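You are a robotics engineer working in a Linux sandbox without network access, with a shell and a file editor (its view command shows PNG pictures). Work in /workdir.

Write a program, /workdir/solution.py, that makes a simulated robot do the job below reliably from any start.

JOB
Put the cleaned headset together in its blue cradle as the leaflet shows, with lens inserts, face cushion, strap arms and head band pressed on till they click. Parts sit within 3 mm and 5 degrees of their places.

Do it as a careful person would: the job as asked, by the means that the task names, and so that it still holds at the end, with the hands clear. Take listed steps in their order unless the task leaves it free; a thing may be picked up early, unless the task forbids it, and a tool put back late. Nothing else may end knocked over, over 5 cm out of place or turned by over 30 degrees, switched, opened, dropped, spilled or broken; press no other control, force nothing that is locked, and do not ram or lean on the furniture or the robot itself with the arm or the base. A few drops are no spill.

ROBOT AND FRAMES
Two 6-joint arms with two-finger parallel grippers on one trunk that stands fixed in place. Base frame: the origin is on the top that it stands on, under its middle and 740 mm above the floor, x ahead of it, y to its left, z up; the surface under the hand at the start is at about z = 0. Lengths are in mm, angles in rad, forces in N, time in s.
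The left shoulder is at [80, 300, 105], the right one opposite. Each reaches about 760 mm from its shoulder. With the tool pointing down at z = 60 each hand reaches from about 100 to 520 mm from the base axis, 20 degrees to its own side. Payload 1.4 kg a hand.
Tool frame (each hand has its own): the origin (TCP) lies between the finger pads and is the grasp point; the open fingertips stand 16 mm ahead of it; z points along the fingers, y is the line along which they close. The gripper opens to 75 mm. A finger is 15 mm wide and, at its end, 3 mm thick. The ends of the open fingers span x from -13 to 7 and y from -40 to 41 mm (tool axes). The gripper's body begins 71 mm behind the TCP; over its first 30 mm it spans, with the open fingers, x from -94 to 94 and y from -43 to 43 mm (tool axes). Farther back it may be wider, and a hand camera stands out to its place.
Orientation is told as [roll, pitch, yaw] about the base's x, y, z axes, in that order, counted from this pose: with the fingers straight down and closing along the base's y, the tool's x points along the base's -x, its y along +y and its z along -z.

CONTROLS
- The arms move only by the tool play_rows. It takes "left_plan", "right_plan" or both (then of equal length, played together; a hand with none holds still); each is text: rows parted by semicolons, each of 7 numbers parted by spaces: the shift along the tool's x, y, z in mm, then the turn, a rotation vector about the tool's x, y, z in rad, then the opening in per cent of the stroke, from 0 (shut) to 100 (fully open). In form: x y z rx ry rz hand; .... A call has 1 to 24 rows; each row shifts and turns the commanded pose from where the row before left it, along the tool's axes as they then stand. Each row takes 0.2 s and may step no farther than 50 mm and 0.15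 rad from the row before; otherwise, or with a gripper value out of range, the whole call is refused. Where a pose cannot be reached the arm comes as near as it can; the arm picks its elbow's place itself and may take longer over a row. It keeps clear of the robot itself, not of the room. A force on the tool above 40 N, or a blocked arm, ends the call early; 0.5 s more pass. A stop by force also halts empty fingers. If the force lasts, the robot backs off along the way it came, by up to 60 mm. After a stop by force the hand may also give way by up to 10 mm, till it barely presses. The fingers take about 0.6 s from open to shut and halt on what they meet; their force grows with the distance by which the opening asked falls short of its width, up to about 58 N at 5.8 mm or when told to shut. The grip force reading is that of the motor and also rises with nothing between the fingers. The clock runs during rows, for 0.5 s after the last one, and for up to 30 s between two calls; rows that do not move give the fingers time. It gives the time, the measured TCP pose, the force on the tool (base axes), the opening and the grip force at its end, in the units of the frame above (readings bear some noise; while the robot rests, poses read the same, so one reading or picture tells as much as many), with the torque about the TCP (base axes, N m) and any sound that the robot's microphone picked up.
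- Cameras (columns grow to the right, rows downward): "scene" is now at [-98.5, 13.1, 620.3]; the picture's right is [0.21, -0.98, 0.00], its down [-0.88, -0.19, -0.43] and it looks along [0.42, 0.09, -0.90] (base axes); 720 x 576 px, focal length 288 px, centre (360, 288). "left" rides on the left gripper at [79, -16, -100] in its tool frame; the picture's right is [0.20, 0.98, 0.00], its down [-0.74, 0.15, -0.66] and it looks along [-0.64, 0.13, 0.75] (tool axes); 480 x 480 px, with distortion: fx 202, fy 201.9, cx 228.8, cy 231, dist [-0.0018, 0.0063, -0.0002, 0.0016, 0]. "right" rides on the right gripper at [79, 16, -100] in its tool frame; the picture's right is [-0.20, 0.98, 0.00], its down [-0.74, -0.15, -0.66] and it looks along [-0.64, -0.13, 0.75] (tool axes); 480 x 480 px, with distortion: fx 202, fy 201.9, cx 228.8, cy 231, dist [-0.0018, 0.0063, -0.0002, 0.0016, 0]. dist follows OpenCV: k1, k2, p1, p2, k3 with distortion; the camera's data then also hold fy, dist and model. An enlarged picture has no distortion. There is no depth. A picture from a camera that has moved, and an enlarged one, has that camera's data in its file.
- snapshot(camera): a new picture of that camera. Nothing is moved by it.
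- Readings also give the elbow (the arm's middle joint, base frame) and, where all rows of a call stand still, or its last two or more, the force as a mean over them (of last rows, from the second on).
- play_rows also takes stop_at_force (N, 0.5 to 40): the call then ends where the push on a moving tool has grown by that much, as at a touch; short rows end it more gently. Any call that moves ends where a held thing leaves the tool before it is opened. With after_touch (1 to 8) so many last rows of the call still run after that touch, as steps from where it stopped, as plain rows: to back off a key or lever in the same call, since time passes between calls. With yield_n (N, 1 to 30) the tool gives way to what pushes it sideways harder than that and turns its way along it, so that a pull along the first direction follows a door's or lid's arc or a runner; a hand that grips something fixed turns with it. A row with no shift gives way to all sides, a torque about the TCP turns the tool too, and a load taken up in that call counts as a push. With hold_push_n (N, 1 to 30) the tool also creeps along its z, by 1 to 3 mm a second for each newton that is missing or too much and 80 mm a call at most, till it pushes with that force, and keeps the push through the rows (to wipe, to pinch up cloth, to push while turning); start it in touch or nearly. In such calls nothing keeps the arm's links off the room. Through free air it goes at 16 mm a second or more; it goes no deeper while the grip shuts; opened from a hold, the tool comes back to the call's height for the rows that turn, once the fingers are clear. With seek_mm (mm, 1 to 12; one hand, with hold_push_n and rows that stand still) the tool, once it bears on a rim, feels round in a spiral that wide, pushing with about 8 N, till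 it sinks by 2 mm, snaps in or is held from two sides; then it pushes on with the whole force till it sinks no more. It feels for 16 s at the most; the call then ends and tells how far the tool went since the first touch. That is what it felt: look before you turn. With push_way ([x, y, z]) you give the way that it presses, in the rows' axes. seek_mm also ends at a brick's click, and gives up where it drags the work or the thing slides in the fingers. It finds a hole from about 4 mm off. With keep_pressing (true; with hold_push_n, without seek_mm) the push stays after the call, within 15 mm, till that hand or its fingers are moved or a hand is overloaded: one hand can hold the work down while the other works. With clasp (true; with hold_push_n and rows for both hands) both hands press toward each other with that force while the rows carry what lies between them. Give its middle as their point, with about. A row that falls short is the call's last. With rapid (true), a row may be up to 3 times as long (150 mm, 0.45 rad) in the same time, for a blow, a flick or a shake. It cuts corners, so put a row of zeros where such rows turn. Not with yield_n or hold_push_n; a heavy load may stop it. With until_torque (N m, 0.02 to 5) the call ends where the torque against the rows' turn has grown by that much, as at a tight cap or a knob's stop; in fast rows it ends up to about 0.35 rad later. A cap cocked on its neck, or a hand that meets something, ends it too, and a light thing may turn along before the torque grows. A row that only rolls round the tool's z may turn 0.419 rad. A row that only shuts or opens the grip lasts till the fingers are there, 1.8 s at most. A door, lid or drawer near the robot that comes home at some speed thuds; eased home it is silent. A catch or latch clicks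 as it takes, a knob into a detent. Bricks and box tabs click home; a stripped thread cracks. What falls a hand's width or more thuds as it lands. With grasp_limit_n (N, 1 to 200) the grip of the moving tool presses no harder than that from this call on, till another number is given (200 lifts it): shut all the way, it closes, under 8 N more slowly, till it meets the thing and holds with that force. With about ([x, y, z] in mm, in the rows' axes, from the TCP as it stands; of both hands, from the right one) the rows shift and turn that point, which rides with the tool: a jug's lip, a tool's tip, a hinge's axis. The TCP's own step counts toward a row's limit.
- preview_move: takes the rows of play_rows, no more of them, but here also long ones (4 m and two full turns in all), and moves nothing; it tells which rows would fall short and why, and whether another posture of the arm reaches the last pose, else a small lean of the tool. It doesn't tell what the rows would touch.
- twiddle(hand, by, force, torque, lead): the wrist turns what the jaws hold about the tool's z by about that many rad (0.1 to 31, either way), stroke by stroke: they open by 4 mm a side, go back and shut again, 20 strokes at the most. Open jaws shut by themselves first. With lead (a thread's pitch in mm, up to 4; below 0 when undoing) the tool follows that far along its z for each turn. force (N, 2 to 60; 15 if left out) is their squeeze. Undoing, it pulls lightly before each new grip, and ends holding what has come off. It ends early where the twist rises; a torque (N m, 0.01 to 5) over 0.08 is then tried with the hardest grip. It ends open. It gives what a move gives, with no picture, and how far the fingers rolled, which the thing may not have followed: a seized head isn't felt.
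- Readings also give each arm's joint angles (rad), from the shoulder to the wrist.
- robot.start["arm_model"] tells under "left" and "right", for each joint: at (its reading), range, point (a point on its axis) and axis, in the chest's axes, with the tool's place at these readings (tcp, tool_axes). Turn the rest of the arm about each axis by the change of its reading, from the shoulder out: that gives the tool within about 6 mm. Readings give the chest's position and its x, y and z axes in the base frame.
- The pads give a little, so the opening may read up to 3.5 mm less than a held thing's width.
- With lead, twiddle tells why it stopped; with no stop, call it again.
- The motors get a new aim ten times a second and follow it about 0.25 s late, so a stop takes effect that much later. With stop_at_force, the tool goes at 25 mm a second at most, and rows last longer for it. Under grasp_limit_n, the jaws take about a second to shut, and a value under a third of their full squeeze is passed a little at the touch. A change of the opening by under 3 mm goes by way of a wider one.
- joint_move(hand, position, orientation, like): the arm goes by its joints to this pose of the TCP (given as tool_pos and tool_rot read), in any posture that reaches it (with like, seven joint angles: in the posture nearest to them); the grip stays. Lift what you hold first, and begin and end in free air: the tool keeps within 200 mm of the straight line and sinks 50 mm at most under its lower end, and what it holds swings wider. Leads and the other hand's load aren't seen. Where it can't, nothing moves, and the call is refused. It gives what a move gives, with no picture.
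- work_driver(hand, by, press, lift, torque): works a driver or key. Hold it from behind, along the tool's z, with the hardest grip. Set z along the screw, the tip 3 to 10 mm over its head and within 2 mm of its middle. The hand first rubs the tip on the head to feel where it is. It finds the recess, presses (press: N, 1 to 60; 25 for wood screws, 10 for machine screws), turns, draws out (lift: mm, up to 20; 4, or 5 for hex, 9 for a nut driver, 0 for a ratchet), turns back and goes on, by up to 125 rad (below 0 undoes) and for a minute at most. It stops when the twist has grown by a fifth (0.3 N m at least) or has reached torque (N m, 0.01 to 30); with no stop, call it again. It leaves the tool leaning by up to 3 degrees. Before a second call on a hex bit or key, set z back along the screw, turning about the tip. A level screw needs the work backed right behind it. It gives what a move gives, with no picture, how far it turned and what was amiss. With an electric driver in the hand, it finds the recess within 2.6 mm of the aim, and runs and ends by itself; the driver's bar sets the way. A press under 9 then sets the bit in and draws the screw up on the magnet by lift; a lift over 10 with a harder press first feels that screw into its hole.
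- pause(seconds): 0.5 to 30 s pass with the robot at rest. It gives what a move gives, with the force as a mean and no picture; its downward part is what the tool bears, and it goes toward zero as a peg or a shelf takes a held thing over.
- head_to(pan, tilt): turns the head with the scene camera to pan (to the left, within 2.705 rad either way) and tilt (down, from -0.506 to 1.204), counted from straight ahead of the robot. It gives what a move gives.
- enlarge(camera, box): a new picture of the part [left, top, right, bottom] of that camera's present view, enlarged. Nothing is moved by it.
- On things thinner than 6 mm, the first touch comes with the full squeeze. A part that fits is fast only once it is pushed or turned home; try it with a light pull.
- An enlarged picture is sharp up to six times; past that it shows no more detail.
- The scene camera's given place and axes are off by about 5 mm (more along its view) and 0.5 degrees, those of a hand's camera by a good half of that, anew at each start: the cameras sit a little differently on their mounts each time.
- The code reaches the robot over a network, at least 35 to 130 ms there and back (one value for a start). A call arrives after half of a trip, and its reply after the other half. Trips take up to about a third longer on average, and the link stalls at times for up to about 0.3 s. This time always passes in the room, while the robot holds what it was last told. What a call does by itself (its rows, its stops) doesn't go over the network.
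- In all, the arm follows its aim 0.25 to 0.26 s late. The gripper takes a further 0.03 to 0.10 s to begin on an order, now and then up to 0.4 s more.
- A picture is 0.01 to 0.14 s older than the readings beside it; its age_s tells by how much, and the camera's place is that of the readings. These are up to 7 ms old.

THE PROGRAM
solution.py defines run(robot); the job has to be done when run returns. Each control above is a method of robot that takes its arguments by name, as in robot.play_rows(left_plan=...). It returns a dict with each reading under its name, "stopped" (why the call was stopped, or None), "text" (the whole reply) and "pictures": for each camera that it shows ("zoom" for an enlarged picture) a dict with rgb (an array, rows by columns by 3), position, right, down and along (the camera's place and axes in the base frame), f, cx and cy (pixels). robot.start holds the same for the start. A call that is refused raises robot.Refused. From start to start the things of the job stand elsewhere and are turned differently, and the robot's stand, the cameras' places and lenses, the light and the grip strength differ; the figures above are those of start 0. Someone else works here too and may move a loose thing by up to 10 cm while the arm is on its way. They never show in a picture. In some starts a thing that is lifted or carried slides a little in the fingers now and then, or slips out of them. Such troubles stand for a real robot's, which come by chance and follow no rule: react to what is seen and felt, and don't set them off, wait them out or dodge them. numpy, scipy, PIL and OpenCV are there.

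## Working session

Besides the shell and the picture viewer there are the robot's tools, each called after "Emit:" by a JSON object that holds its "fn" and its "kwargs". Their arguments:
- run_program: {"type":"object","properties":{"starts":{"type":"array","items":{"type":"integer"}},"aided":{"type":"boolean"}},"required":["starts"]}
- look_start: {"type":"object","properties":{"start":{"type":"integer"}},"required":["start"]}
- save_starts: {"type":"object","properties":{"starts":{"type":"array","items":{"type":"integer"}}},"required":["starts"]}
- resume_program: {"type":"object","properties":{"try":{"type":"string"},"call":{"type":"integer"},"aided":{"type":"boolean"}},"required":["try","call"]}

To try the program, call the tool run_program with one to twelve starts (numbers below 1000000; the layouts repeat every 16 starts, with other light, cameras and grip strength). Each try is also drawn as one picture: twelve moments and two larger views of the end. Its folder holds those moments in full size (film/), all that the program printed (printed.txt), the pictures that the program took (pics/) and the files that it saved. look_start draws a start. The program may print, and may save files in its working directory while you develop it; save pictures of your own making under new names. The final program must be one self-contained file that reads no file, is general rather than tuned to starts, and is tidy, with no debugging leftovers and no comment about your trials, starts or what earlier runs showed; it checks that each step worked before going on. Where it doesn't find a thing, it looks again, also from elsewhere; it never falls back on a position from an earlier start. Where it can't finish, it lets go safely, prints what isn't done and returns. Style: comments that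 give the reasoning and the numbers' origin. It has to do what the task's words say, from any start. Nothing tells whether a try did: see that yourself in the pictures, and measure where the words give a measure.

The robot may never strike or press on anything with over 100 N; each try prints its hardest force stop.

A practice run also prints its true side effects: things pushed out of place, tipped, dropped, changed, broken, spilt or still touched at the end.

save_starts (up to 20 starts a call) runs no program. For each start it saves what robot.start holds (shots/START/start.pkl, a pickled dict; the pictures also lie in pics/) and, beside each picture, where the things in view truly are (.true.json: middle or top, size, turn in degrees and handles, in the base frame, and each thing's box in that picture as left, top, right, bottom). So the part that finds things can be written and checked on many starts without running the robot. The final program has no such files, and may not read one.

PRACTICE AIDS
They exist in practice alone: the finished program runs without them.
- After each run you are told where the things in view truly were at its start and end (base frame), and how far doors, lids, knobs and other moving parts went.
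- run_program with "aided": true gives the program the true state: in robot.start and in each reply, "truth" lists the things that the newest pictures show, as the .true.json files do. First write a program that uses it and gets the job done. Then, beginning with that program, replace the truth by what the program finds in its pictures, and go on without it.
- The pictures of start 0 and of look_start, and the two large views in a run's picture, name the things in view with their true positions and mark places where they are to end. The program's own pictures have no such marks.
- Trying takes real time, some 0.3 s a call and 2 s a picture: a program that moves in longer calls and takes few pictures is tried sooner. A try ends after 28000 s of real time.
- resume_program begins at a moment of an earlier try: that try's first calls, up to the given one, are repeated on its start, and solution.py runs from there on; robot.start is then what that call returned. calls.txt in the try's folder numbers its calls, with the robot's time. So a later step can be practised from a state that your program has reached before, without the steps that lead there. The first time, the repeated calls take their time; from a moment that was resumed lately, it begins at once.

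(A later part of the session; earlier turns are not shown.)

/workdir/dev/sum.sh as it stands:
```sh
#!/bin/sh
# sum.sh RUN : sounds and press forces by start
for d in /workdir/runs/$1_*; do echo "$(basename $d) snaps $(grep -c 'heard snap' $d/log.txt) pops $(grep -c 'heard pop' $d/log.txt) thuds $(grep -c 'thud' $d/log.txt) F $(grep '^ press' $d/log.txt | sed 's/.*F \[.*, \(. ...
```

```bash
cd /workdir && dev/sum.sh 029 2>&1 | tail -40; wc -l src/*.py
```

```text
029_start58 snaps 6 pops 0 thuds 0 F 5.2 2.7 -0.4 7.9 5.9 6.2 5.7  stops 0
029_start59 snaps 6 pops 0 thuds 0 F 7.7 3.9 -0.3 10.1 4.3 6.8 9.5  stops 0
029_start60 snaps 6 pops 0 thuds 0 F 4.4 3.0 -1.0 2.3 7.3 6.1 7.9  stops 1
029_start61 snaps 6 pops 0 thuds 0 F 0.9 6.9 -0.9 6.3 10.8 10.6 7.2  stops 1
029_start66 snaps 6 pops 0 thuds 0 F 3.7 4.8 -0.5 6.4 6.1 9.4 7.1  stops 0
029_start67 snaps 6 pops 0 thuds 0 F 8.9 4.6 -1.6 4.1 7.1 3.7 7.1  stops 0
029_start68 snaps 6 pops 0 thuds 0 F 2.0 3.4 0.3 3.9 3.7 6.3 4.8  stops 0
029_start69 snaps 6 pops 0 thuds 0 F 2.6 8.7 0.1 2.2 6.2 9.5 7.9  stops 0
029_start71 snaps 6 pops 0 thuds 0 F 7.1 4.4 1.2 6.7 9.2 7.3 6.9  stops 0
029_start73 snaps 6 pops 0 thuds 0 F 6.4 4.4 1.5 8.2 5.2 6.0 7.1  stops 0
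029_start85 snaps 6 pops 0 thuds 0 F 3.8 6.3 1.6 9.6 9.3 6.3 4.7  stops 1
029_start89 snaps 6 pops 0 thuds 0 F 3.9 4.2 1.0 4.0 9.5 7.1 6.9  stops 0
   78 src/10_poses.py
   96 src/20_kin.py
  243 src/30_shapes.py
  235 src/40_fit.py
  176 src/50_arm.py
   94 src/60_parts.py
  108 src/70_find.py
  273 src/75_scene.py
  199 src/77_plan.py
  307 src/80_job.py
 1809 total
```

```bash
cd /workdir && cat src/10_poses.py src/20_kin.py src/50_arm.py src/60_parts.py
```

```text
import collections
import contextlib
import functools
import itertools

import cv2
import numpy as np
from scipy.linalg import block_diag
from scipy.spatial import cKDTree
from scipy.spatial.transform import Rotation

# ---------------------------------------------------------------------------
# Poses: 4 x 4 matrices, lengths in mm, angles in rad
# ---------------------------------------------------------------------------

X, Y, Z = np.eye(3)
DOWN = np.diag([-1.0, 1, -1, 1])  # the tool at orientation [0, 0, 0]


def pose(place=(0, 0, 0), turn=(0, 0, 0)):
    """A pose from a place and a rotation vector."""
    T = np.eye(4)
    T[:3, :3] = cv2.Rodrigues(np.asarray(turn, float))[0]
    T[:3, 3] = place
    return T


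def twist(T):
    """The place and the rotation vector of a pose, as six numbers."""
    return np.r_[T[:3, 3], Rotation.from_matrix(T[:3, :3]).as_rotvec()]


def inv(T):
    back = np.eye(4)
    back[:3, :3] = T[:3, :3].T
    back[:3, 3] = -T[:3, 3] @ T[:3, :3]
    return back


def apply(T, points):
    return np.asarray(points, float) @ T[:3, :3].T + T[:3, 3]


def raised(T, height):
    return pose(height * Z) @ T


def heading(T):
    return np.arctan2(T[1, 0], T[0, 0])


def norm(v):
    return np.linalg.norm(v, axis=-1)


def first(row):
    return row[0]


class Frame:
    """A pose that rides on another one (on the base frame if there is none)."""

    def __init__(self, local, parent=None):
        self.local, self.parent = local, parent

    @property
    def world(self):
        return self.parent.world @ self.local if self.parent else self.local

    def lineage(self):
        return [self] + (self.parent.lineage() if self.parent else [])

    def ride(self, parent):
        """Change the parent without moving."""
        self.local = inv(parent.world) @ self.world if parent else self.world
        self.parent = parent


# ---------------------------------------------------------------------------
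# Kinematics and bulk of an arm. Link lengths and joint ranges are those of
# robot.start["arm_model"], without its third joint, which cannot move.
# ---------------------------------------------------------------------------

SIDES = {"left": 1, "right": -1}
LOWEST = np.array([-2.583, -1.536, 0.5, -1.536, 0.035, -2.059])  # the elbow stays 0.5 rad bent
HIGHEST = np.array([3.019, 2.059, 3.054, 1.536, 3.107, 2.059])
UPPER_ARM, FOREARM, WRIST, HAND = 264.0, (-60.0, 0, 245.0), 74.2, (44.0, 0, 166.1)
PAD = np.array([0, 0, 8.5])  # middle of the round fingertip: 16 mm less half the finger's width


def arm_base(side):
    return np.array([60.0, 300 * SIDES[side], 105])


def joint_frames(side, q):
    """The frame after each joint, the joint axes in those frames, and the tool's pose."""
    s = SIDES[side]
    axes = (-s * Z, Y, Y, Y, -s * X, -s * Z)
    offsets = (arm_base(side), 20 * X, UPPER_ARM * Z, FOREARM, WRIST * Z, 0 * Z)
    T, frames = np.eye(4), []
    for axis, offset, angle in zip(axes, offsets, q - [0, 0, 0, 0, np.pi / 2, 0]):
        T = T @ pose(offset, axis * angle)
        frames.append(T)
    return frames, axes, T @ pose(HAND)


def forward(side, q):
    return joint_frames(side, q)[2]


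def inverse(side, T):
    """Joint angles, elbow up. Beyond reach the elbow comes out straight, which is out of range."""
    s = SIDES[side]
    wrist = T[:3, 3] - T[:3, :3] @ HAND - arm_base(side)
    azimuth = np.arctan2(wrist[1], wrist[0])
    M = pose(turn=-azimuth * Z)[:3, :3] @ T[:3, :3]
    pitch = np.arctan2(M[0, 2], M[2, 2]) % (2 * np.pi)
    out = np.hypot(wrist[0], wrist[1]) - 20 - WRIST * np.sin(pitch)
    up = wrist[2] - WRIST * np.cos(pitch)
    forearm = norm(FOREARM)
    bend = np.arccos(np.clip((out ** 2 + up ** 2 - UPPER_ARM ** 2 - forearm ** 2) / (2 * UPPER_ARM * forearm), -1, 1))
    shoulder = np.arctan2(out, up) - np.arctan2(forearm * np.sin(bend), UPPER_ARM + forearm * np.cos(bend))
    elbow = bend - np.arctan2(FOREARM[0], FOREARM[2])
    return np.array([-s * azimuth, shoulder, elbow, pitch - shoulder - elbow,
                     np.pi / 2 + s * np.arcsin(np.clip(M[1, 2], -1, 1)), -s * np.arctan2(M[1, 0], M[1, 1])])


def leeway(q):
    """How far the nearest joint is from the end of its range."""
    return min((q - LOWEST).min(), (HIGHEST - q).min())


def jacobian(side, q, point):
    """How a point that rides with the tool moves with each joint (3 x 6)."""
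    frames, axes, _ = joint_frames(side, q)
    return np.array([np.cross(T[:3, :3] @ axis, point - T[:3, 3]) for T, axis in zip(frames, axes)]).T


# A finger is a wedge with a fin toward -x. Levels: z, least x, greatest x, thickness.
FINGER = ((14.5, -4, 4, 3), (9, -11, 7, 3.4), (2, -17, 7, 4.6), (-7, -24, 7, 7), (-18, -33, 7, 11),
          (-31, -44, 7, 16), (-45, -58, 9, 22), (-60, -92, 11, 26))


@functools.lru_cache
def hand_spheres(side, width):
    """The gripper as spheres (x, y, z, radius) in the tool frame."""
    spheres = [(x, way * (width + t) / 2, z, t / 2) for z, x0, x1, t in FINGER for way in (-1, 1)
               for x in np.linspace(x0 + t / 2, x1 - t / 2, 2 if z > 10 else 4)]
    spheres += [(x, y, -86, 22) for x in (-76, -44, -10) for y in (-26, 26)]
    lens_side = -16 * SIDES[side]
    spheres += [(-44, 0, -125, 36), (10, lens_side / 3, -125, 12), (35, lens_side / 2, -118, 12),
                (58, lens_side, -114, 12), (85, lens_side, -108, 22)]
    return np.array(spheres, float)


# The links as spheres: joint frame, then x, y, z in it and the radius.
LINKS = ([(1, 0, 0, z, 48) for z in (70, 135, 200)] + [(2, 0, 0, 0, 55)]
         + [(2, -60, 0, z, 42) for z in (30, 85, 140, 195)] + [(3, 0, 0, 0, 48), (3, 0, 0, 40, 48), (4, 0, 0, 0, 48)])


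# The arms' feet and the head's mast, which leans back, as spheres. They are some 20 mm larger than
# life: this is where preview_move has the robot keep clear of itself.
FEET = [(65, s * 300 + y, z, radius) for s in SIDES.values()
        for y, z, radius in ((-74, 30, 54), (-37, 30, 54), (37, 30, 54), (74, 30, 54), (0, 50, 72), (0, 95, 72))]
BODY = np.array(FEET + [(-z / 3, 0, z, 75 if z < 60 else 52) for z in range(10, 500, 40)])


def arm_spheres(side, q, hand):
    """The links and the given tool-frame spheres in the base frame."""
    frames, _, tool = joint_frames(side, q)
    links = np.array([np.r_[apply(frames[j], place), radius] for j, *place, radius in LINKS])
    return np.vstack([links, np.c_[apply(tool, hand[:, :3]), hand[:, 3]]])


# ---------------------------------------------------------------------------
# Driving an arm. Each joint is a spring with friction: it stops short of its
# command by a lag, and beyond that it pushes in proportion.
# ---------------------------------------------------------------------------

STROKE = 75.0
STIFFNESS = np.array([80, 80, 80, 10, 10, 10]) * 1e3  # N mm a rad, from command, reading and force in a press
USUAL_LAG = np.array([7, 16, 19, 21, 19, 16]) * 1e-3
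SCATTER = 0.003  # a joint that is moved comes to rest about this far from its aim
LEVERS = np.array([450, 450, 350, 220, 200, 130])  # mm a rad, about the most that each joint moves anything


class Setback(Exception):
    """A step did not come off; the state has to be looked at afresh."""


class Arm:
    def __init__(self, robot, side):
        self.robot, self.side, self.reply = robot, side, robot.start
        self.command, self.opening = self.read_pose(), STROKE
        self.bias = np.zeros(6)  # true joint angles less the read ones
        self.sightings = []  # postures, each with the bias seen there
        self.lag = {1: USUAL_LAG.copy(), -1: -USUAL_LAG}
        self.tool = Frame(self.command)
        self.camera = Frame(inv(self.command) @ camera_pose(robot.start["pictures"][side]), self.tool)
        self.gripper = Thing("gripper", gripper_shape(STROKE), self.tool)
        self.held, self.latched = None, False
        self.adrift = False  # a call broke off in a tight place, so the commanded pose may be a little different
        self.way_out = None  # in a tight place: the tool pose to withdraw to

    def reading(self, name):
        return self.reply[f"{self.side}_{name}"]

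    def read_pose(self):
        return pose(self.reading("tool_pos"), Rotation.from_euler("xyz", self.reading("tool_rot")).as_rotvec()) @ DOWN

    @property
    def q(self):
        return inverse(self.side, self.read_pose()) + self.bias

    @property
    def aim(self):
        return inverse(self.side, self.command) + self.bias

    def spheres(self):
        return arm_spheres(self.side, self.q, hand_spheres(self.side, self.reading("width")))

    def load(self):
        """The hand and what it holds, as spheres in the tool frame."""
        hand = hand_spheres(self.side, max(self.opening, self.reading("width")))
        if not self.held:
            return hand
        return np.vstack([hand, np.c_[apply(self.held.local, self.held.spheres[:, :3]), self.held.spheres[:, 3]]])

    def take_in(self, reply):
        self.reply = reply
        self.tool.local = forward(self.side, self.q)
        self.gripper.mesh = gripper_shape(self.reading("width"))
        self.listen(reply)

    def listen(self, reply):
        """A catch snaps as it takes and pops as it lets go."""
        heard = str(reply.get("heard"))
        self.latched = "snap" in heard or self.latched and "pop" not in heard

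    def trust_sight(self):
        """Keep the difference between the seen and the read pose for the next moves."""
        self.bias = self.bias + inverse(self.side, self.tool.local) - self.q
        self.sightings.append((self.q, self.bias))

    def recall(self, goal):
        """The bias changes with the posture: take it from the sightings nearest to the goal."""
        if self.sightings:
            postures, biases = np.array(self.sightings).transpose(1, 0, 2)
            self.bias = np.average(biases, 0, (norm((postures - goal) * LEVERS) ** 2 + 30 ** 2) ** -2)
            self.tool.local = forward(self.side, self.q)

    def send(self, aims, rest=2, **options):
        """Command these joint angles one after another, in as many rows as their steps need."""
        steps, q0 = [], self.aim
        for q in aims:
            q = np.clip(q - self.bias, LOWEST + 0.01, HIGHEST - 0.01) + self.bias
            step = twist(inv(forward(self.side, q0)) @ forward(self.side, q))
            count = int(max(norm(step[:3]) / 42, norm(step[3:]) / 0.13)) + 1  # a row may go 50 mm and 0.15 rad
            steps += list(np.linspace(q0, q, count + 1)[1:])
            q0 = q
        steps += [q0] * rest
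        for begin in range(0, len(steps), 24):
            rows, command = [], self.command
            for q in steps[begin:begin + 24]:
                row = np.round(twist(inv(command) @ forward(self.side, q - self.bias)), 5)
                command = command @ pose(row[:3], row[3:])
                rows.append(" ".join(f"{v:.5f}" for v in row) + f" {100 * self.opening / STROKE:.1f}")
            try:
                self.take_in(self.robot.play_rows(**{f"{self.side}_plan": ";".join(rows)}, **options))
            except self.robot.Refused as refusal:
                raise Setback(f"{self.side} arm: {refusal}") from None
            self.command = command
            if self.reply["stopped"] or "short by" in self.reply["text"]:
                self.command, self.adrift = self.read_pose(), True
                if "commanded pose is now the measured one" not in self.reply["text"]:
                    self.anchor()
                raise Setback(f"{self.side} arm: {self.reply['stopped'] or 'a row fell short'}")

    def anchor(self):
        """Make the commanded pose known again after a broken call: rows only tell steps, joint_move tells a pose."""
        with contextlib.suppress(self.robot.Refused):
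            self.take_in(self.robot.joint_move(
                hand=self.side, position=self.command[:3, 3].tolist(), like=list(self.reading("joint angles")),
                orientation=Rotation.from_matrix((self.command @ DOWN)[:3, :3]).as_euler("xyz").tolist()))

    def follow(self, path, free=True):
        """Go through these joint angles, each joint commanded ahead by its lag."""
        start, aims, way = self.q, [], np.zeros(6)
        lag = np.clip(self.aim - start, self.lag[-1] / 2, self.lag[1] / 2)  # half way in, friction holds a joint still
        before = start
        for q in path:
            going = np.abs(q - before) > 0.0015
            way = np.where(going, np.sign(q - before), way)
            before = np.where(going, q, before)
            lag = np.where(way > 0, self.lag[1], np.where(way < 0, self.lag[-1], lag))
            aims.append(before + lag)
        self.send(aims)
        if free:
            left = self.aim - self.q
            for s in BOTH:
                # The lag is known where the joint slid, and at least this large where it stuck.
                known = (way == s) & ((np.abs(self.q - start) > 0.003) | (s * left > s * self.lag[s]))
                seen = s * np.clip(s * left, 0, 2 * USUAL_LAG)
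                self.lag[s] = np.where(known, (self.lag[s] + seen) / 2, self.lag[s])

    def line(self, T, step=10, free=True):
        """Move the tool straight to T."""
        start = self.tool.local
        way = twist(inv(start) @ T)
        count = int(max(norm(way[:3]) / step, norm(way[3:]) / 0.06)) + 1
        path = [inverse(self.side, start @ pose(way[:3] * t, way[3:] * t)) for t in np.arange(1, count + 1) / count]
        if min(leeway(q - self.bias) for q in path) < -0.03:
            raise Setback(f"{self.side} arm: out of reach")
        self.follow(path, free)

    def trim(self, T, points, within, tries=6):
        """Bring points of the tool frame to where they lie with the tool at T; tells the miss that is left.

        Every joint that moves adds its scatter, so each try moves only those that gain more than they add.
        Height counts less than the level miss, and a turn counts as its travel at 25 mm.
        """
        weights = np.r_[np.tile([1, 1, 0.5], len(points)) / np.sqrt(len(points)), [25] * 3]
        for attempt in itertools.count():
            now, q = self.tool.local, self.q
            miss = weights * np.r_[(apply(T, points) - apply(now, points)).ravel(), twist(T @ inv(now))[3:]]
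            if norm(miss) < within or attempt == tries:
                return norm(miss)
            frames, axes, _ = joint_frames(self.side, q)
            slopes = weights[:, None] * np.vstack([jacobian(self.side, q, p) for p in apply(now, points)]
                                                  + [np.array([F[:3, :3] @ a for F, a in zip(frames, axes)]).T])
            options = []
            for used in list(itertools.product((0, 1), repeat=6))[1:]:
                part = slopes * used
                change = np.linalg.solve(part.T @ part + 10 * np.eye(6), part.T @ miss)
                options.append((norm(miss - part @ change) ** 2 + SCATTER ** 2 * (part ** 2).sum(), tuple(change)))
            self.follow([q + min(options)[1]])

    def lean(self, force, point):
        """The change of command that makes the tool push with this force at this point."""
        return jacobian(self.side, self.q, point).T @ force / STIFFNESS

    def ease(self):
        """Stop pushing."""
        self.send([self.q])

    def grip(self, opening, limit=200):
        self.opening = opening
        self.send([], rest=6, grasp_limit_n=limit)


# ---------------------------------------------------------------------------
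# The parts, their places, and the ways to hold them
# ---------------------------------------------------------------------------

FALLEN = np.pi / 2 - 0.032  # a strap or the band on its side rests on one end and on its collar or block


class Grasp:
    """The tool's pose in a part's frame, the width gripped there, and how much it is disliked."""

    def __init__(self, tool, width, cost=0.0):
        self.tool, self.width, self.cost = tool, width, cost
        self.opening = min(width + 14, STROKE)


def grasps(place, acrosses, leans, width, cost=0.0, depth=0.0):
    """The pads at a place or by a depth past it, closing level at these angles from y, the tool leaning forward.

    Upright grasps are liked best: the camera then looks down on the work.
    """
    return [Grasp(pose(place, across * Z) @ DOWN @ pose(turn=-np.radians(lean) * Y) @ pose(depth * Z - PAD), width,
                  cost + abs(lean) / 30) for across in acrosses for lean in leans]


class Place(Frame):
    """Where a part can be put. entry: how far above it the part first meets its guides."""

    def __init__(self, local, parent=None, entry=0.0):
        super().__init__(local, parent)
        self.entry = entry


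class Part(Thing):
    """A part of the headset.

    mates: its points that meet the guides of its seat. turns: about z, after which it looks the same.
    """

    def __init__(self, name, mesh, colour, seats, mates, turns, holds, mixups=(0,)):
        super().__init__(name, mesh, None, [(colour, mesh.surface(90))], mixups)
        self.seats, self.mates, self.holds = seats, np.array(mates, float), holds
        self.turns = [pose(turn=2 * np.pi * k / turns * Z) for k in range(turns)]
        self.spheres = np.c_[mesh.surface(120), np.full(120, 3)]
        self.has_catch = True
        self.seat = None  # set once the part is home
        self.last_seen = np.full(2, np.inf)  # where over the table it went missing


def make_parts(visor):
    """The parts in the leaflet's order. The pads' middle is 8 mm from the fingertips' rim."""
    def seats(top, *places):
        return [Place(pose(place), visor, top - place[2]) for place in places]

    def ring(name, mesh, colour, height, width):
        holds = grasps((0, 37, 10), [0, np.pi], flat, width)
        for s in BOTH:  # off its middle a ring is pressed on unevenly
            holds += grasps((s * 38, -37, 10), [0, np.pi], flat, width, 3)
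        return Part(name, mesh, colour, seats(PIN_TOP, (0, 0, height)), [(s * PIN, 0, 0) for s in BOTH], 1, holds, (0, np.pi))

    def lens():
        # The fingertips stay 4.5 mm above its foot: if they meet the visor first, they take the push off the catch.
        # Their corners reach lower as the tool leans.
        holds = [hold for lean in flat + (-30,)
                 for hold in grasps((0, 0, 12 + abs(lean) / 12), [0], [lean], 46, 2 * (lean == -30))]
        part = Part("lens insert", lens_shape(), "orange", barrels, [(0, 0, 0)], 24, holds)
        part.marks = [("orange", part.cloud[norm(part.cloud[:, :2]) > 18][::10])]
        return part

    def strap():
        holds = grasps((0, 0, 110.5), [np.pi / 2], steep, 6) + grasps((0, 0, 110.5), [0], steep, 22, 1)
        # By the collar it is held less well, but 15 mm lower, which eases the wrist.
        holds += grasps((0, 0, 95), [np.pi / 2], steep[:3], 11.8, 2) + grasps((0, 0, 95), [0], steep[:3], 27.8, 3)
        for along, cost in ((110.5, 3), (70, 5)):  # lying flat or on its edge, it is taken with the pads 10 mm up
            holds += grasps((0, 0, along), [np.pi / 2], (70, 90, -90), 6, cost)
            for s in BOTH:
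                holds += grasps((-3.5 * s, 0, along), [0], s * np.array([45, 60, 90]), 22, cost)
        part = Part("strap arm", strap_shape(), "white", sockets, [(0, 0, 0)], 2, holds, (0, np.pi))
        part.rests = [pose([-60, 0, 2.9], FALLEN * Y), pose([0, 60, 11], FALLEN * X)]  # flat, and on its edge
        return part

    # The wrist cannot point straight down at the height of the straps' tips, so there the tool has to lean.
    flat, steep, fallen = (0, 15, 30, -15), (0, 10, 20, 28, 36, 44, 52, 60), (75, 90, -45, -60, -75, -90)
    barrels = seats(BARREL_TOP, *[(s * BARREL[0], BARREL[1], PLATE) for s in BOTH])
    sockets = seats(PLATE, *[(s * SOCKET, 0, 23) for s in BOTH])
    spacer = ring("spacer frame", spacer_shape(), "grey", PLATE, 7.7)
    spacer.has_catch = False
    cushion = ring("face cushion", cushion_shape(), "black", PLATE + 10, 12.6)
    # The band is the heaviest part, so its block goes deep between the fingers. End to end only its top can be had.
    band = Part("head band", band_shape(), "white", seats(143, (0, 0, 121.5)), [(s * SOCKET, 0, 0) for s in BOTH], 2,
                grasps((0, 0, 80), [0], steep, 33.5, depth=14) + grasps((0, 0, 86.5), [np.pi / 2], steep + fallen, 61.8, 4))
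    band.rests.append(pose([0, 45, 14.4], FALLEN * X))
    return [lens(), lens(), spacer, cushion, strap(), strap(), band]
```

```bash
cd /workdir && cat src/75_scene.py src/70_find.py
```

```text
# ---------------------------------------------------------------------------
# The scene: what is known to be where, and the looks that tell it
# ---------------------------------------------------------------------------

GOOD = 0.65  # share of an outline on edges: a right fit has 0.8 or more, a wrong one 0.55 or less
SURE = 0.8  # asked of a part that is searched for: among many tries, a wrong fit can reach 0.75
EXPOSED = 0.5  # with less of a thing in sight, a fit proves nothing


class Scene:
    """An eye is an arm, for the camera on its hand, or None for the head's."""

    def __init__(self, robot):
        self.robot = robot
        self.arms = [Arm(robot, side) for side in SIDES]
        self.head = Frame(np.eye(4), Frame(camera_pose(robot.start["pictures"]["scene"])))
        plate = cradle_shape().surface(200)
        self.cradle = Thing("cradle", cradle_shape(), None,
                            [("blue", plate[(np.abs(plate[:, :2]) > [88, 50]).any(1)]),
                             ("black", level(rounded(68, 34, 20, 6), PLATE))], (0, np.pi))
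        self.visor = Thing("headset visor", visor_shape(), self.cradle)
        self.leaflet, self.rack = Thing("leaflet", leaflet_shape(12)), Thing("slotted block", rack_shape())
        self.parts = make_parts(self.visor)
        self.known = []
        self.bare = np.zeros(TABLE.shape[:2], bool)  # where the head has seen bare wood

    def group(self, thing):
        """A thing with all that rides on it."""
        return [other for other in [self.cradle, self.visor, self.rack] + self.parts if thing in other.lineage()]

    def loose(self):
        return [thing for thing in self.known if thing.parent is None and thing not in (self.cradle, self.leaflet)]

    def missing(self):
        """Large and tall parts come first: once found they are masked, and no smaller one is taken for them."""
        return [part for part in self.parts[::-1] if part not in self.known]

    def forget(self, part):
        self.known = [thing for thing in self.known if thing is not part]
        part.ride(None)
        part.last_seen, part.askew = part.world[:2, 3], False

    def taken(self, part, T):
        """Whether another part of the same kind is at this pose already."""
        return any(other.name == part.name and other is not part and norm(other.world[:3, 3] - T[:3, 3]) < 35
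                   for other in self.known)

    def seats_under(self, part):
        """The seat, if any, on whose guides a loose part stands."""
        mates = apply(part.world, part.mates)
        return [seat for seat in part.seats
                if min(norm(mates - apply(seat.world @ turn, part.mates)).max() for turn in part.turns) < 5]

    def free_seats(self, part):
        return self.seats_under(part) or [seat for seat in part.seats if not self.taken(part, seat.world)]

    def free_slots(self, part):
        slots = SLOTS if part.name == "strap arm" and self.rack in self.known else []
        return [place for place in (Place(pose(slot), self.rack, 22) for slot in slots) if not self.taken(part, place.world)]

    def perches(self, part):
        """The poses in which a loose part can stand off the table: on the catch of a free seat, or in a free slot."""
        return ([raised(seat.world, 1) for seat in part.seats if not self.taken(part, seat.world)]
                + [slot.world for slot in self.free_slots(part)])

    def play(self, thing, doubt):
        """How a loose thing may differ from where it was seen. On a perch it can also lean and sit higher."""
        turn = max(doubt / 60, 0.04)
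        if thing.askew:
            return spread(doubt, 1.5 * turn, pose(thing.cloud.mean(0)))
        if thing.corners()[:, 2].min() > 4:
            return spread(np.array([doubt, doubt, 1]), np.array([0.05, 0.05, turn]))
        return level_spread(thing, doubt, turn)

    def view(self, eye, things=(), margin=0):
        """A picture, enlarged round these things with a margin in mm."""
        name, camera = (eye.side, eye.camera) if eye else ("scene", self.head)
        plain = View(self.robot.start["pictures"][name], camera)
        low, high = np.zeros(2), plain.size
        if things:
            points = np.vstack([thing.corners() for thing in things])
            pixels = np.clip(plain.pixels(points), 0, plain.size)
            margin *= plain.f / norm(points.mean(0) - camera.world[:3, 3])
            # Keep the picture's own proportions, and enlarge no more than five times.
            half = plain.size * np.clip((np.ptp(pixels, axis=0) / 2 + margin) / plain.size, 0.1, 0.5).max()
            middle = np.clip((pixels.min(0) + pixels.max(0)) / 2, half, plain.size - half)
            low, high = middle - half, middle + half
        reply = self.robot.enlarge(camera=name, box=[int(round(v)) for v in (*low, *high)])
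        for arm in self.arms:
            arm.listen(reply)
        spheres = np.vstack([BODY - [0, 0, 0, 24]] + [arm.spheres() + [0, 0, 0, 4] for arm in self.arms if arm is not eye])
        return View(reply["pictures"]["zoom"], camera, self.known + ([eye.gripper] if eye else []), spheres)

    def calibrate(self, arm):
        """Find where the hand's camera really sits, from the open fingers in its picture."""
        pairs = [(self.view(arm), arm.gripper)]
        Fit({arm.camera: spread(2.5, 0.005)}).rough(pairs).fine(pairs)

    # ----- finding things

    def confirm(self, eye, thing, guesses, doubt):
        """Try these poses on an enlarged picture and keep the best. Tells whether one fits, or None if it is hidden."""
        shapes, before = self.group(thing), thing.local
        thing.local = guesses[0]
        view = self.view(eye, shapes, 15 + 2 * doubt)
        view.things += [shape for shape in shapes if shape not in view.things]
        pairs, results = [(view, shape) for shape in shapes], []
        riders = {shape: self.play(shape, 1) for shape in shapes[1:] if shape in self.parts}  # straps rattle in the rack
        for guess in guesses if view.exposure(thing) > EXPOSED else []:
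            thing.local = guess
            free = {thing: self.play(thing, doubt)}
            if eye:
                free[eye.tool] = spread(4, 0.015)
            elif thing is self.cradle:  # its known size and level plate also tell the head's true height and tilt
                free[self.head] = spread(np.array([4, 4, 8]), 0.008)
            fit = Fit({**free, **riders})
            Fit(free).rough(pairs, view.things)
            for rider, play in riders.items():
                Fit({rider: play}).rough([(view, rider)], view.things)
            fit.fine(pairs)
            sound = view.exposure(thing) > EXPOSED - 0.1 and all(
                fit.share([(view, shape)]) > (GOOD if shape in riders else 0.4) and not self.taken(shape, shape.world)
                for shape in shapes)
            results.append((fit.share(pairs) * sound, fit.poses()))
            fit.restore()
        thing.local = before
        if not results:
            return None
        share, poses = max(results, key=first)
        if share <= (SURE if thing in self.missing() else GOOD):
            return False
        fit.restore(poses)
        self.known += [shape for shape in shapes if shape not in self.known]
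        for shape in shapes:  # a hand's camera may point 2 degrees wrong
            distance = norm(shape.world[:3, 3] - view.camera.world[:3, 3])
            shape.doubt = max(8 if shape.askew else 2, 0.035 * distance if eye else 0)
        if eye:
            eye.trust_sight()
        return True

    def covered(self, eye):
        """What a search leaves out of a picture. The rack is no bother, being of the table's own wood."""
        return [thing for thing in self.known if thing is not self.rack] + ([eye.gripper] if eye else [])

    def search(self, eye, view, thing):
        """Try the places on the table where the picture looks most like the thing."""
        found = [(score, T, rest) for rest in thing.rests for score, T in candidates(
            view, [(colour, apply(rest, points)) for colour, points in thing.marks], self.covered(eye))]
        return any(self.confirm(eye, thing, [T @ pose(turn=a * Z) @ rest for a in thing.mixups], 8)
                   for _, T, rest in sorted(found, key=first, reverse=True))

    def search_rack(self, eye, view):
        """The rack hardly shows, so it is found by the missing straps that stand in it."""
        straps = [part for part in self.missing() if part.name == "strap arm"]
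        for strap, slot in zip(straps, SLOTS):
            strap.parent, strap.local = self.rack, pose(slot)
        self.rack.marks = [(colour, apply(strap.local, points)) for strap in straps for colour, points in strap.marks]
        self.rack.mixups = np.arange(12) * np.pi / 6 if len(straps) == 1 else (0,)
        found = self.search(eye, view, self.rack)
        for strap in straps:
            strap.ride(None)
        return found

    def search_fallen(self, eye, view, part):
        """Try poses at any tilt, each let down along the line of sight till it touches the table or a thing."""
        tree, guesses = cKDTree(np.vstack([apply(thing.world, thing.cloud) for thing in self.known])), []
        for T in tumbles(view, part, self.covered(eye)):
            sight = T[:3, 3] - view.camera.world[:3, 3]
            shifts = np.outer(np.arange(0, 41, 2), sight / max(-sight[2], 50))
            gaps = tree.query(apply(T, part.spheres[:, :3]) + shifts[:, None], distance_upper_bound=3)[0]
            guesses.append(pose(shifts[np.r_[(gaps[:-1] < 3).any(1), True].argmax()]) @ T)
        part.askew = True
        part.askew = bool(guesses and self.confirm(eye, part, guesses, 6))

    def look_round(self, eye):
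        """Search one picture for all that is missing."""
        view = self.view(eye)
        if not eye:
            self.bare |= laid_flat(view, colours(view)["wood"], 0) > 0.5
        if self.cradle not in self.known:  # it comes first, since the head is set right on it
            if eye or not self.search(eye, view, self.cradle):
                return
            self.find_leaflet(view)
        for part in self.missing():
            near = [T for T in self.perches(part) if norm(T[:2, 3] - part.last_seen) < 120]
            found = (part in self.known or any(self.confirm(eye, part, [T], 3) for T in near)
                     or part.name == "strap arm" and self.search_rack(eye, view) or self.search(eye, view, part))
            if not found and np.isfinite(part.last_seen).all():
                self.search_fallen(eye, view, part)

    def find_leaflet(self, view):
        """The leaflet stands behind the cradle and faces the same way.

        It is kept with a margin, so that no strip of its white is left unmasked to pass for a strap.
        """
        sheet = Thing("leaflet", leaflet_shape())
        sheet.local, pairs = self.cradle.world @ pose(190 * Y), [(view, sheet)]
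        Fit({sheet: spread(np.array([55, 28, 0.1]), np.array([0.002, 0.002, 0.05]))}).rough(pairs).fine(pairs)
        self.leaflet.local = sheet.local
        self.known.append(self.leaflet)

    def review(self):
        """See whether the loose parts are still where they were: someone else works here too."""
        for thing in self.loose():
            if thing is not self.rack and self.confirm(None, thing, [thing.local], max(thing.doubt, 3)) is False:
                self.forget(thing)

    # ----- measuring a hand against the things

    def feel(self, arm, view=None):
        """Measure how the held part lies in the fingers, from a picture of its own unless one is given.

        It can slide along the pads and turn about their axis, but mostly it stays put. So that an edge
        behind it is not taken for a slide, a new pose has to fit clearly better than the old one.
        """
        part = arm.held
        pairs, results = [(view or self.view(arm, [part], 20), part)], []
        for slide, handicap in ((0.1, 0 if view else 0.1), (1.5, 0.05), (6, 0.1)):
            if results and max(results)[0] > 0.93 - handicap:
                break
            play = spread(np.array([slide, min(slide, 1), slide]), np.minimum(slide / 50, [0.025, 1, 0.025]),
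                          inv(part.local) @ pose(PAD))
            fit = Fit({part: play}).rough(pairs, [arm.gripper]).fine(pairs)
            results.append((fit.share(pairs) - handicap, slide, fit.share(pairs), part.local))
            fit.restore()
        *_, share, lie = max(results)
        if share < GOOD:
            raise Setback(f"the {part.name} cannot be made out in the fingers")
        part.local = lie

    def sight(self, arm, target, doubt, cross=False):
        """Correct the hand's pose, doubtful by so many mm, from the target and its neighbours in the hand's picture.

        With cross, or if the hand sees little of the target, the head's picture of the held part counts too.
        """
        shapes, held = self.group(target), [arm.held] if arm.held else []
        margin = 12 + 3 * max(doubt, target.doubt)
        near = self.view(arm, shapes + held, margin)
        fars = [self.view(None, shapes + held, margin)] if held and (cross or near.exposure(target) < 0.2) else []
        if held:
            self.feel(arm, near)
        around = [thing for thing in self.known if thing not in held + [self.leaflet] and near.exposure(thing) > 0.05]
        telling = [(near, thing) for thing in around] + [(far, arm.held) for far in fars]  # these move with the hand
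        pairs = telling + [(far, shape) for far in fars for shape in shapes]
        free = {thing: self.play(thing, thing.doubt) for thing in around if thing in self.loose()}
        free[self.visor] = level_spread(self.visor, 0.2, 0.003)  # it has a little play in the cradle
        free[self.head] = spread(0.3, 0.0005)
        if fars:  # seen from the hand alone, its turn about the pads can be a degree wrong, or 2 mm at a strap's end
            pairs.append((near, arm.held))
            free[arm.held] = spread(np.array([1, 0.3, 1]), np.array([0.004, 0.02, 0.004]), inv(arm.held.local) @ pose(PAD))
        results = []
        # A loose target is searched for on its own too. Before a cluttered ground that can stray, hence the second try.
        for slack, apart in dict.fromkeys([(doubt, target in free), (doubt, False), (2 * doubt + 2, target in free)]):
            tool = {arm.tool: spread(slack, slack / 250)}
            fit = Fit({**tool, **free})
            Fit(tool).rough(telling, held + [arm.gripper])
            if apart:
                Fit({target: self.play(target, max(slack, target.doubt))}).rough([(near, target)], near.things)
            share = fit.fine(pairs).share([pair for pair in telling if pair[1] in shapes + held])
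            results.append((share * (share > GOOD) - 0.005 * slack, fit.poses()))  # of two alike, the nearer fit wins
            fit.restore()
            if share > SURE:
                break
        score, poses = max(results, key=first)
        if score < 0:
            if target in self.parts:
                self.forget(target)
            raise Setback(f"the {target.name} is not seen where it should be")
        fit.restore(poses)
        target.doubt = 2
        arm.trust_sight()


# ---------------------------------------------------------------------------
# Finding: where in a picture a thing may be, by its colours and shape
# ---------------------------------------------------------------------------

CELL, RIM = 4, 35  # maps of the table have cells of 4 mm, and a rim of cells as wide as half the longest thing
TABLE = np.stack(np.meshgrid(*(np.arange(low - RIM * CELL, high + RIM * CELL, CELL)
                               for low, high in ((-40, 640), (-720, 720))), indexing="ij"), -1)  # all that is in reach
AROUND = {"orange": 41, "blue": 101, "black": 17, "grey": 11, "white": 17}  # cells: a few times a thing's thickness


def colours(view):
    """How much each pixel looks like each material, from 0 to 1.

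    Colours are ratios to the table's wood, which cancels the light and the camera's cast. In logarithms,
    red over green is +0.4 on the lens rings and -0.5 on the cradle; blue over red is +0.6 on all grey
    things; brightness is -0.6 on the cushion, about 0 on the spacer and +0.3 or more on straps and band.
    """
    def ramp(values, none, full):
        return np.clip((values - none) / (full - none), 0, 1)

    r, g, b = np.log(view.smooth + 8).transpose(2, 0, 1)
    tones = np.array([r - g, b - r, (r + g + b) / 3])
    wood = tones[1] <= max(-0.2, tones[1].min())
    red, blue, light = tones - np.median(tones[:, wood], axis=1)[:, None, None]
    cradle = ramp(red, -0.3, -0.42) * ramp(blue, 0.6, 0.9)
    grey = ramp(blue, 0.15, 0.5) * (1 - cradle)
    return {"orange": ramp(red, 0.1, 0.3), "blue": cradle, "black": grey * ramp(light, -0.1, -0.45),
            "grey": grey * ramp(light, -0.7, -0.4), "white": grey * ramp(light, -0.25, 0.15),
            "wood": ramp(np.abs(blue), 0.4, 0.25) * ramp(np.abs(red), 0.2, 0.1)}


def laid_flat(view, image, height):
    """An image of the view as a map of the level plane at this height; 0 where that is out of sight."""
    at = view.pixels(np.dstack([TABLE, np.full(TABLE.shape[:2], height)])) - 0.5
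    return cv2.remap(np.float32(image), np.float32(np.clip(at, -9, 9999)), None, cv2.INTER_LINEAR)


def candidates(view, marks, covered):
    """The likeliest level poses of a thing with these marks, best first.

    The picture is laid flat at each height of the thing. A pose scores where its marks fall on their
    colour more than their surroundings do. A thing in full sight scores 0.3 or more.
    """
    clear, likeness = 1 - cv2.dilate(view.mask(covered, True), np.ones((5, 5), np.uint8)), colours(view)
    reach = max(norm(points[:, :2]).max() for _, points in marks)
    yaws = np.arange(0, 2 * np.pi, 1.5 * CELL / reach)
    rows, columns = np.array(TABLE.shape[:2]) - 2 * RIM
    scores = np.zeros((len(yaws), rows, columns), np.float32)
    for colour, points in marks:
        heights, around = np.round(points[:, 2] / 6) * 6, (AROUND[colour],) * 2
        for z in set(heights):
            value, seen = laid_flat(view, likeness[colour] * clear, z), laid_flat(view, clear, z)
            layer = (value - seen * cv2.blur(value, around) / (cv2.blur(seen, around) + 0.01)) / len(points) / len(marks)
            for score, yaw in zip(scores, yaws):
                for i, j, _ in np.round(apply(pose(turn=yaw * Z), points[heights == z]) / CELL).astype(int) + RIM:
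                    score += layer[i:i + rows, j:j + columns]
    best, found = scores.max(0), []
    while len(found) < 4 and best.max() > 0.15:
        i, j = np.unravel_index(best.argmax(), best.shape)
        found.append((best[i, j], pose([*TABLE[i + RIM, j + RIM], 0], yaws[scores[:, i, j].argmax()] * Z)))
        best[max(i - 9, 0):i + 10, max(j - 9, 0):j + 10] = 0
    return found


def tumbles(view, part, covered):
    """Up to 40 poses, at any tilt, of a part that fell within 300 mm of where it went missing; best first.

    A pose scores by how much of the part's colour its silhouette covers, less all else that it covers.
    The best 150 of some thousand guesses each climb on their own. One picture hardly tells the distance,
    so all have their lowest point 40 mm up, from where they are yet to be let down.
    """
    likeness, eye, rng = colours(view)[part.marks[0][0]], view.camera.world[:3, 3], np.random.default_rng(0)
    clear = 1 - cv2.dilate(view.mask(covered, True), np.ones((3, 3), np.uint8))
    around = int(60 * view.f / norm(eye - np.r_[part.last_seen, 0])) + 1  # 60 mm in pixels
    gain = (likeness - 0.4 - 0.6 * cv2.blur(likeness * clear, (around, around))) * clear
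    gain[[0, -1]] = gain[:, [0, -1]] = -1
    points, normals = part.mesh.surface(80), part.mesh.normals[part.mesh.by_area(80)]
    middle = points.mean(0)

    def posed(guesses):
        """A guess is where the line of sight through the middle meets the table, and a turn as its travel at 50 mm."""
        R = Rotation.from_rotvec(guesses[:, 2:] / 50).as_matrix()
        turned, ground = (points - middle) @ R.transpose(0, 2, 1), level(guesses[:, :2], 0)
        return R, turned, ground + (eye - ground) * (40 - turned[:, :, 2:].min(1)) / eye[2]

    def scores(guesses):
        R, turned, centres = posed(guesses)
        facing = np.maximum(((eye - centres)[:, None] @ R)[:, 0] @ normals.T, 0) / norm(eye - centres)[:, None]
        x, y = np.clip(view.pixels(turned + centres[:, None]), 0, view.size - 1).astype(int).T
        return (facing * gain[y, x].T).mean(1)

    near = norm(TABLE - part.last_seen) < 300
    spots = TABLE[near][np.argsort(-laid_flat(view, gain, 0)[near])[:400]]
    places = rng.choice(spots, 9000) + 0.5 * np.ptp(points, axis=0).max() * rng.uniform(-1, 1, (9000, 2))
    guesses = np.c_[places, 50 * Rotation.random(9000, rng).as_rotvec()]
    guesses = guesses[np.argsort(-scores(guesses))[:150]]
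    for stride in np.geomspace(10, 1, 14):
        steps = guesses[:, None] + stride * rng.standard_normal((150, 30, 5)) * (np.arange(30) > 0)[:, None]
        guesses = steps[np.arange(150), scores(steps.reshape(-1, 5)).reshape(150, 30).argmax(1)]
    guesses, found = guesses[np.argsort(-scores(guesses))], []
    for R, _, centre, score in zip(*posed(guesses), scores(guesses)):
        T = pose(centre, Rotation.from_matrix(R).as_rotvec()) @ pose(-middle)
        if score > 0.02 and all(norm(apply(T @ turn, points) - apply(other, points)).mean() > 14
                                for other in found for turn in part.turns):
            found.append(T)
    return found[:40]
```

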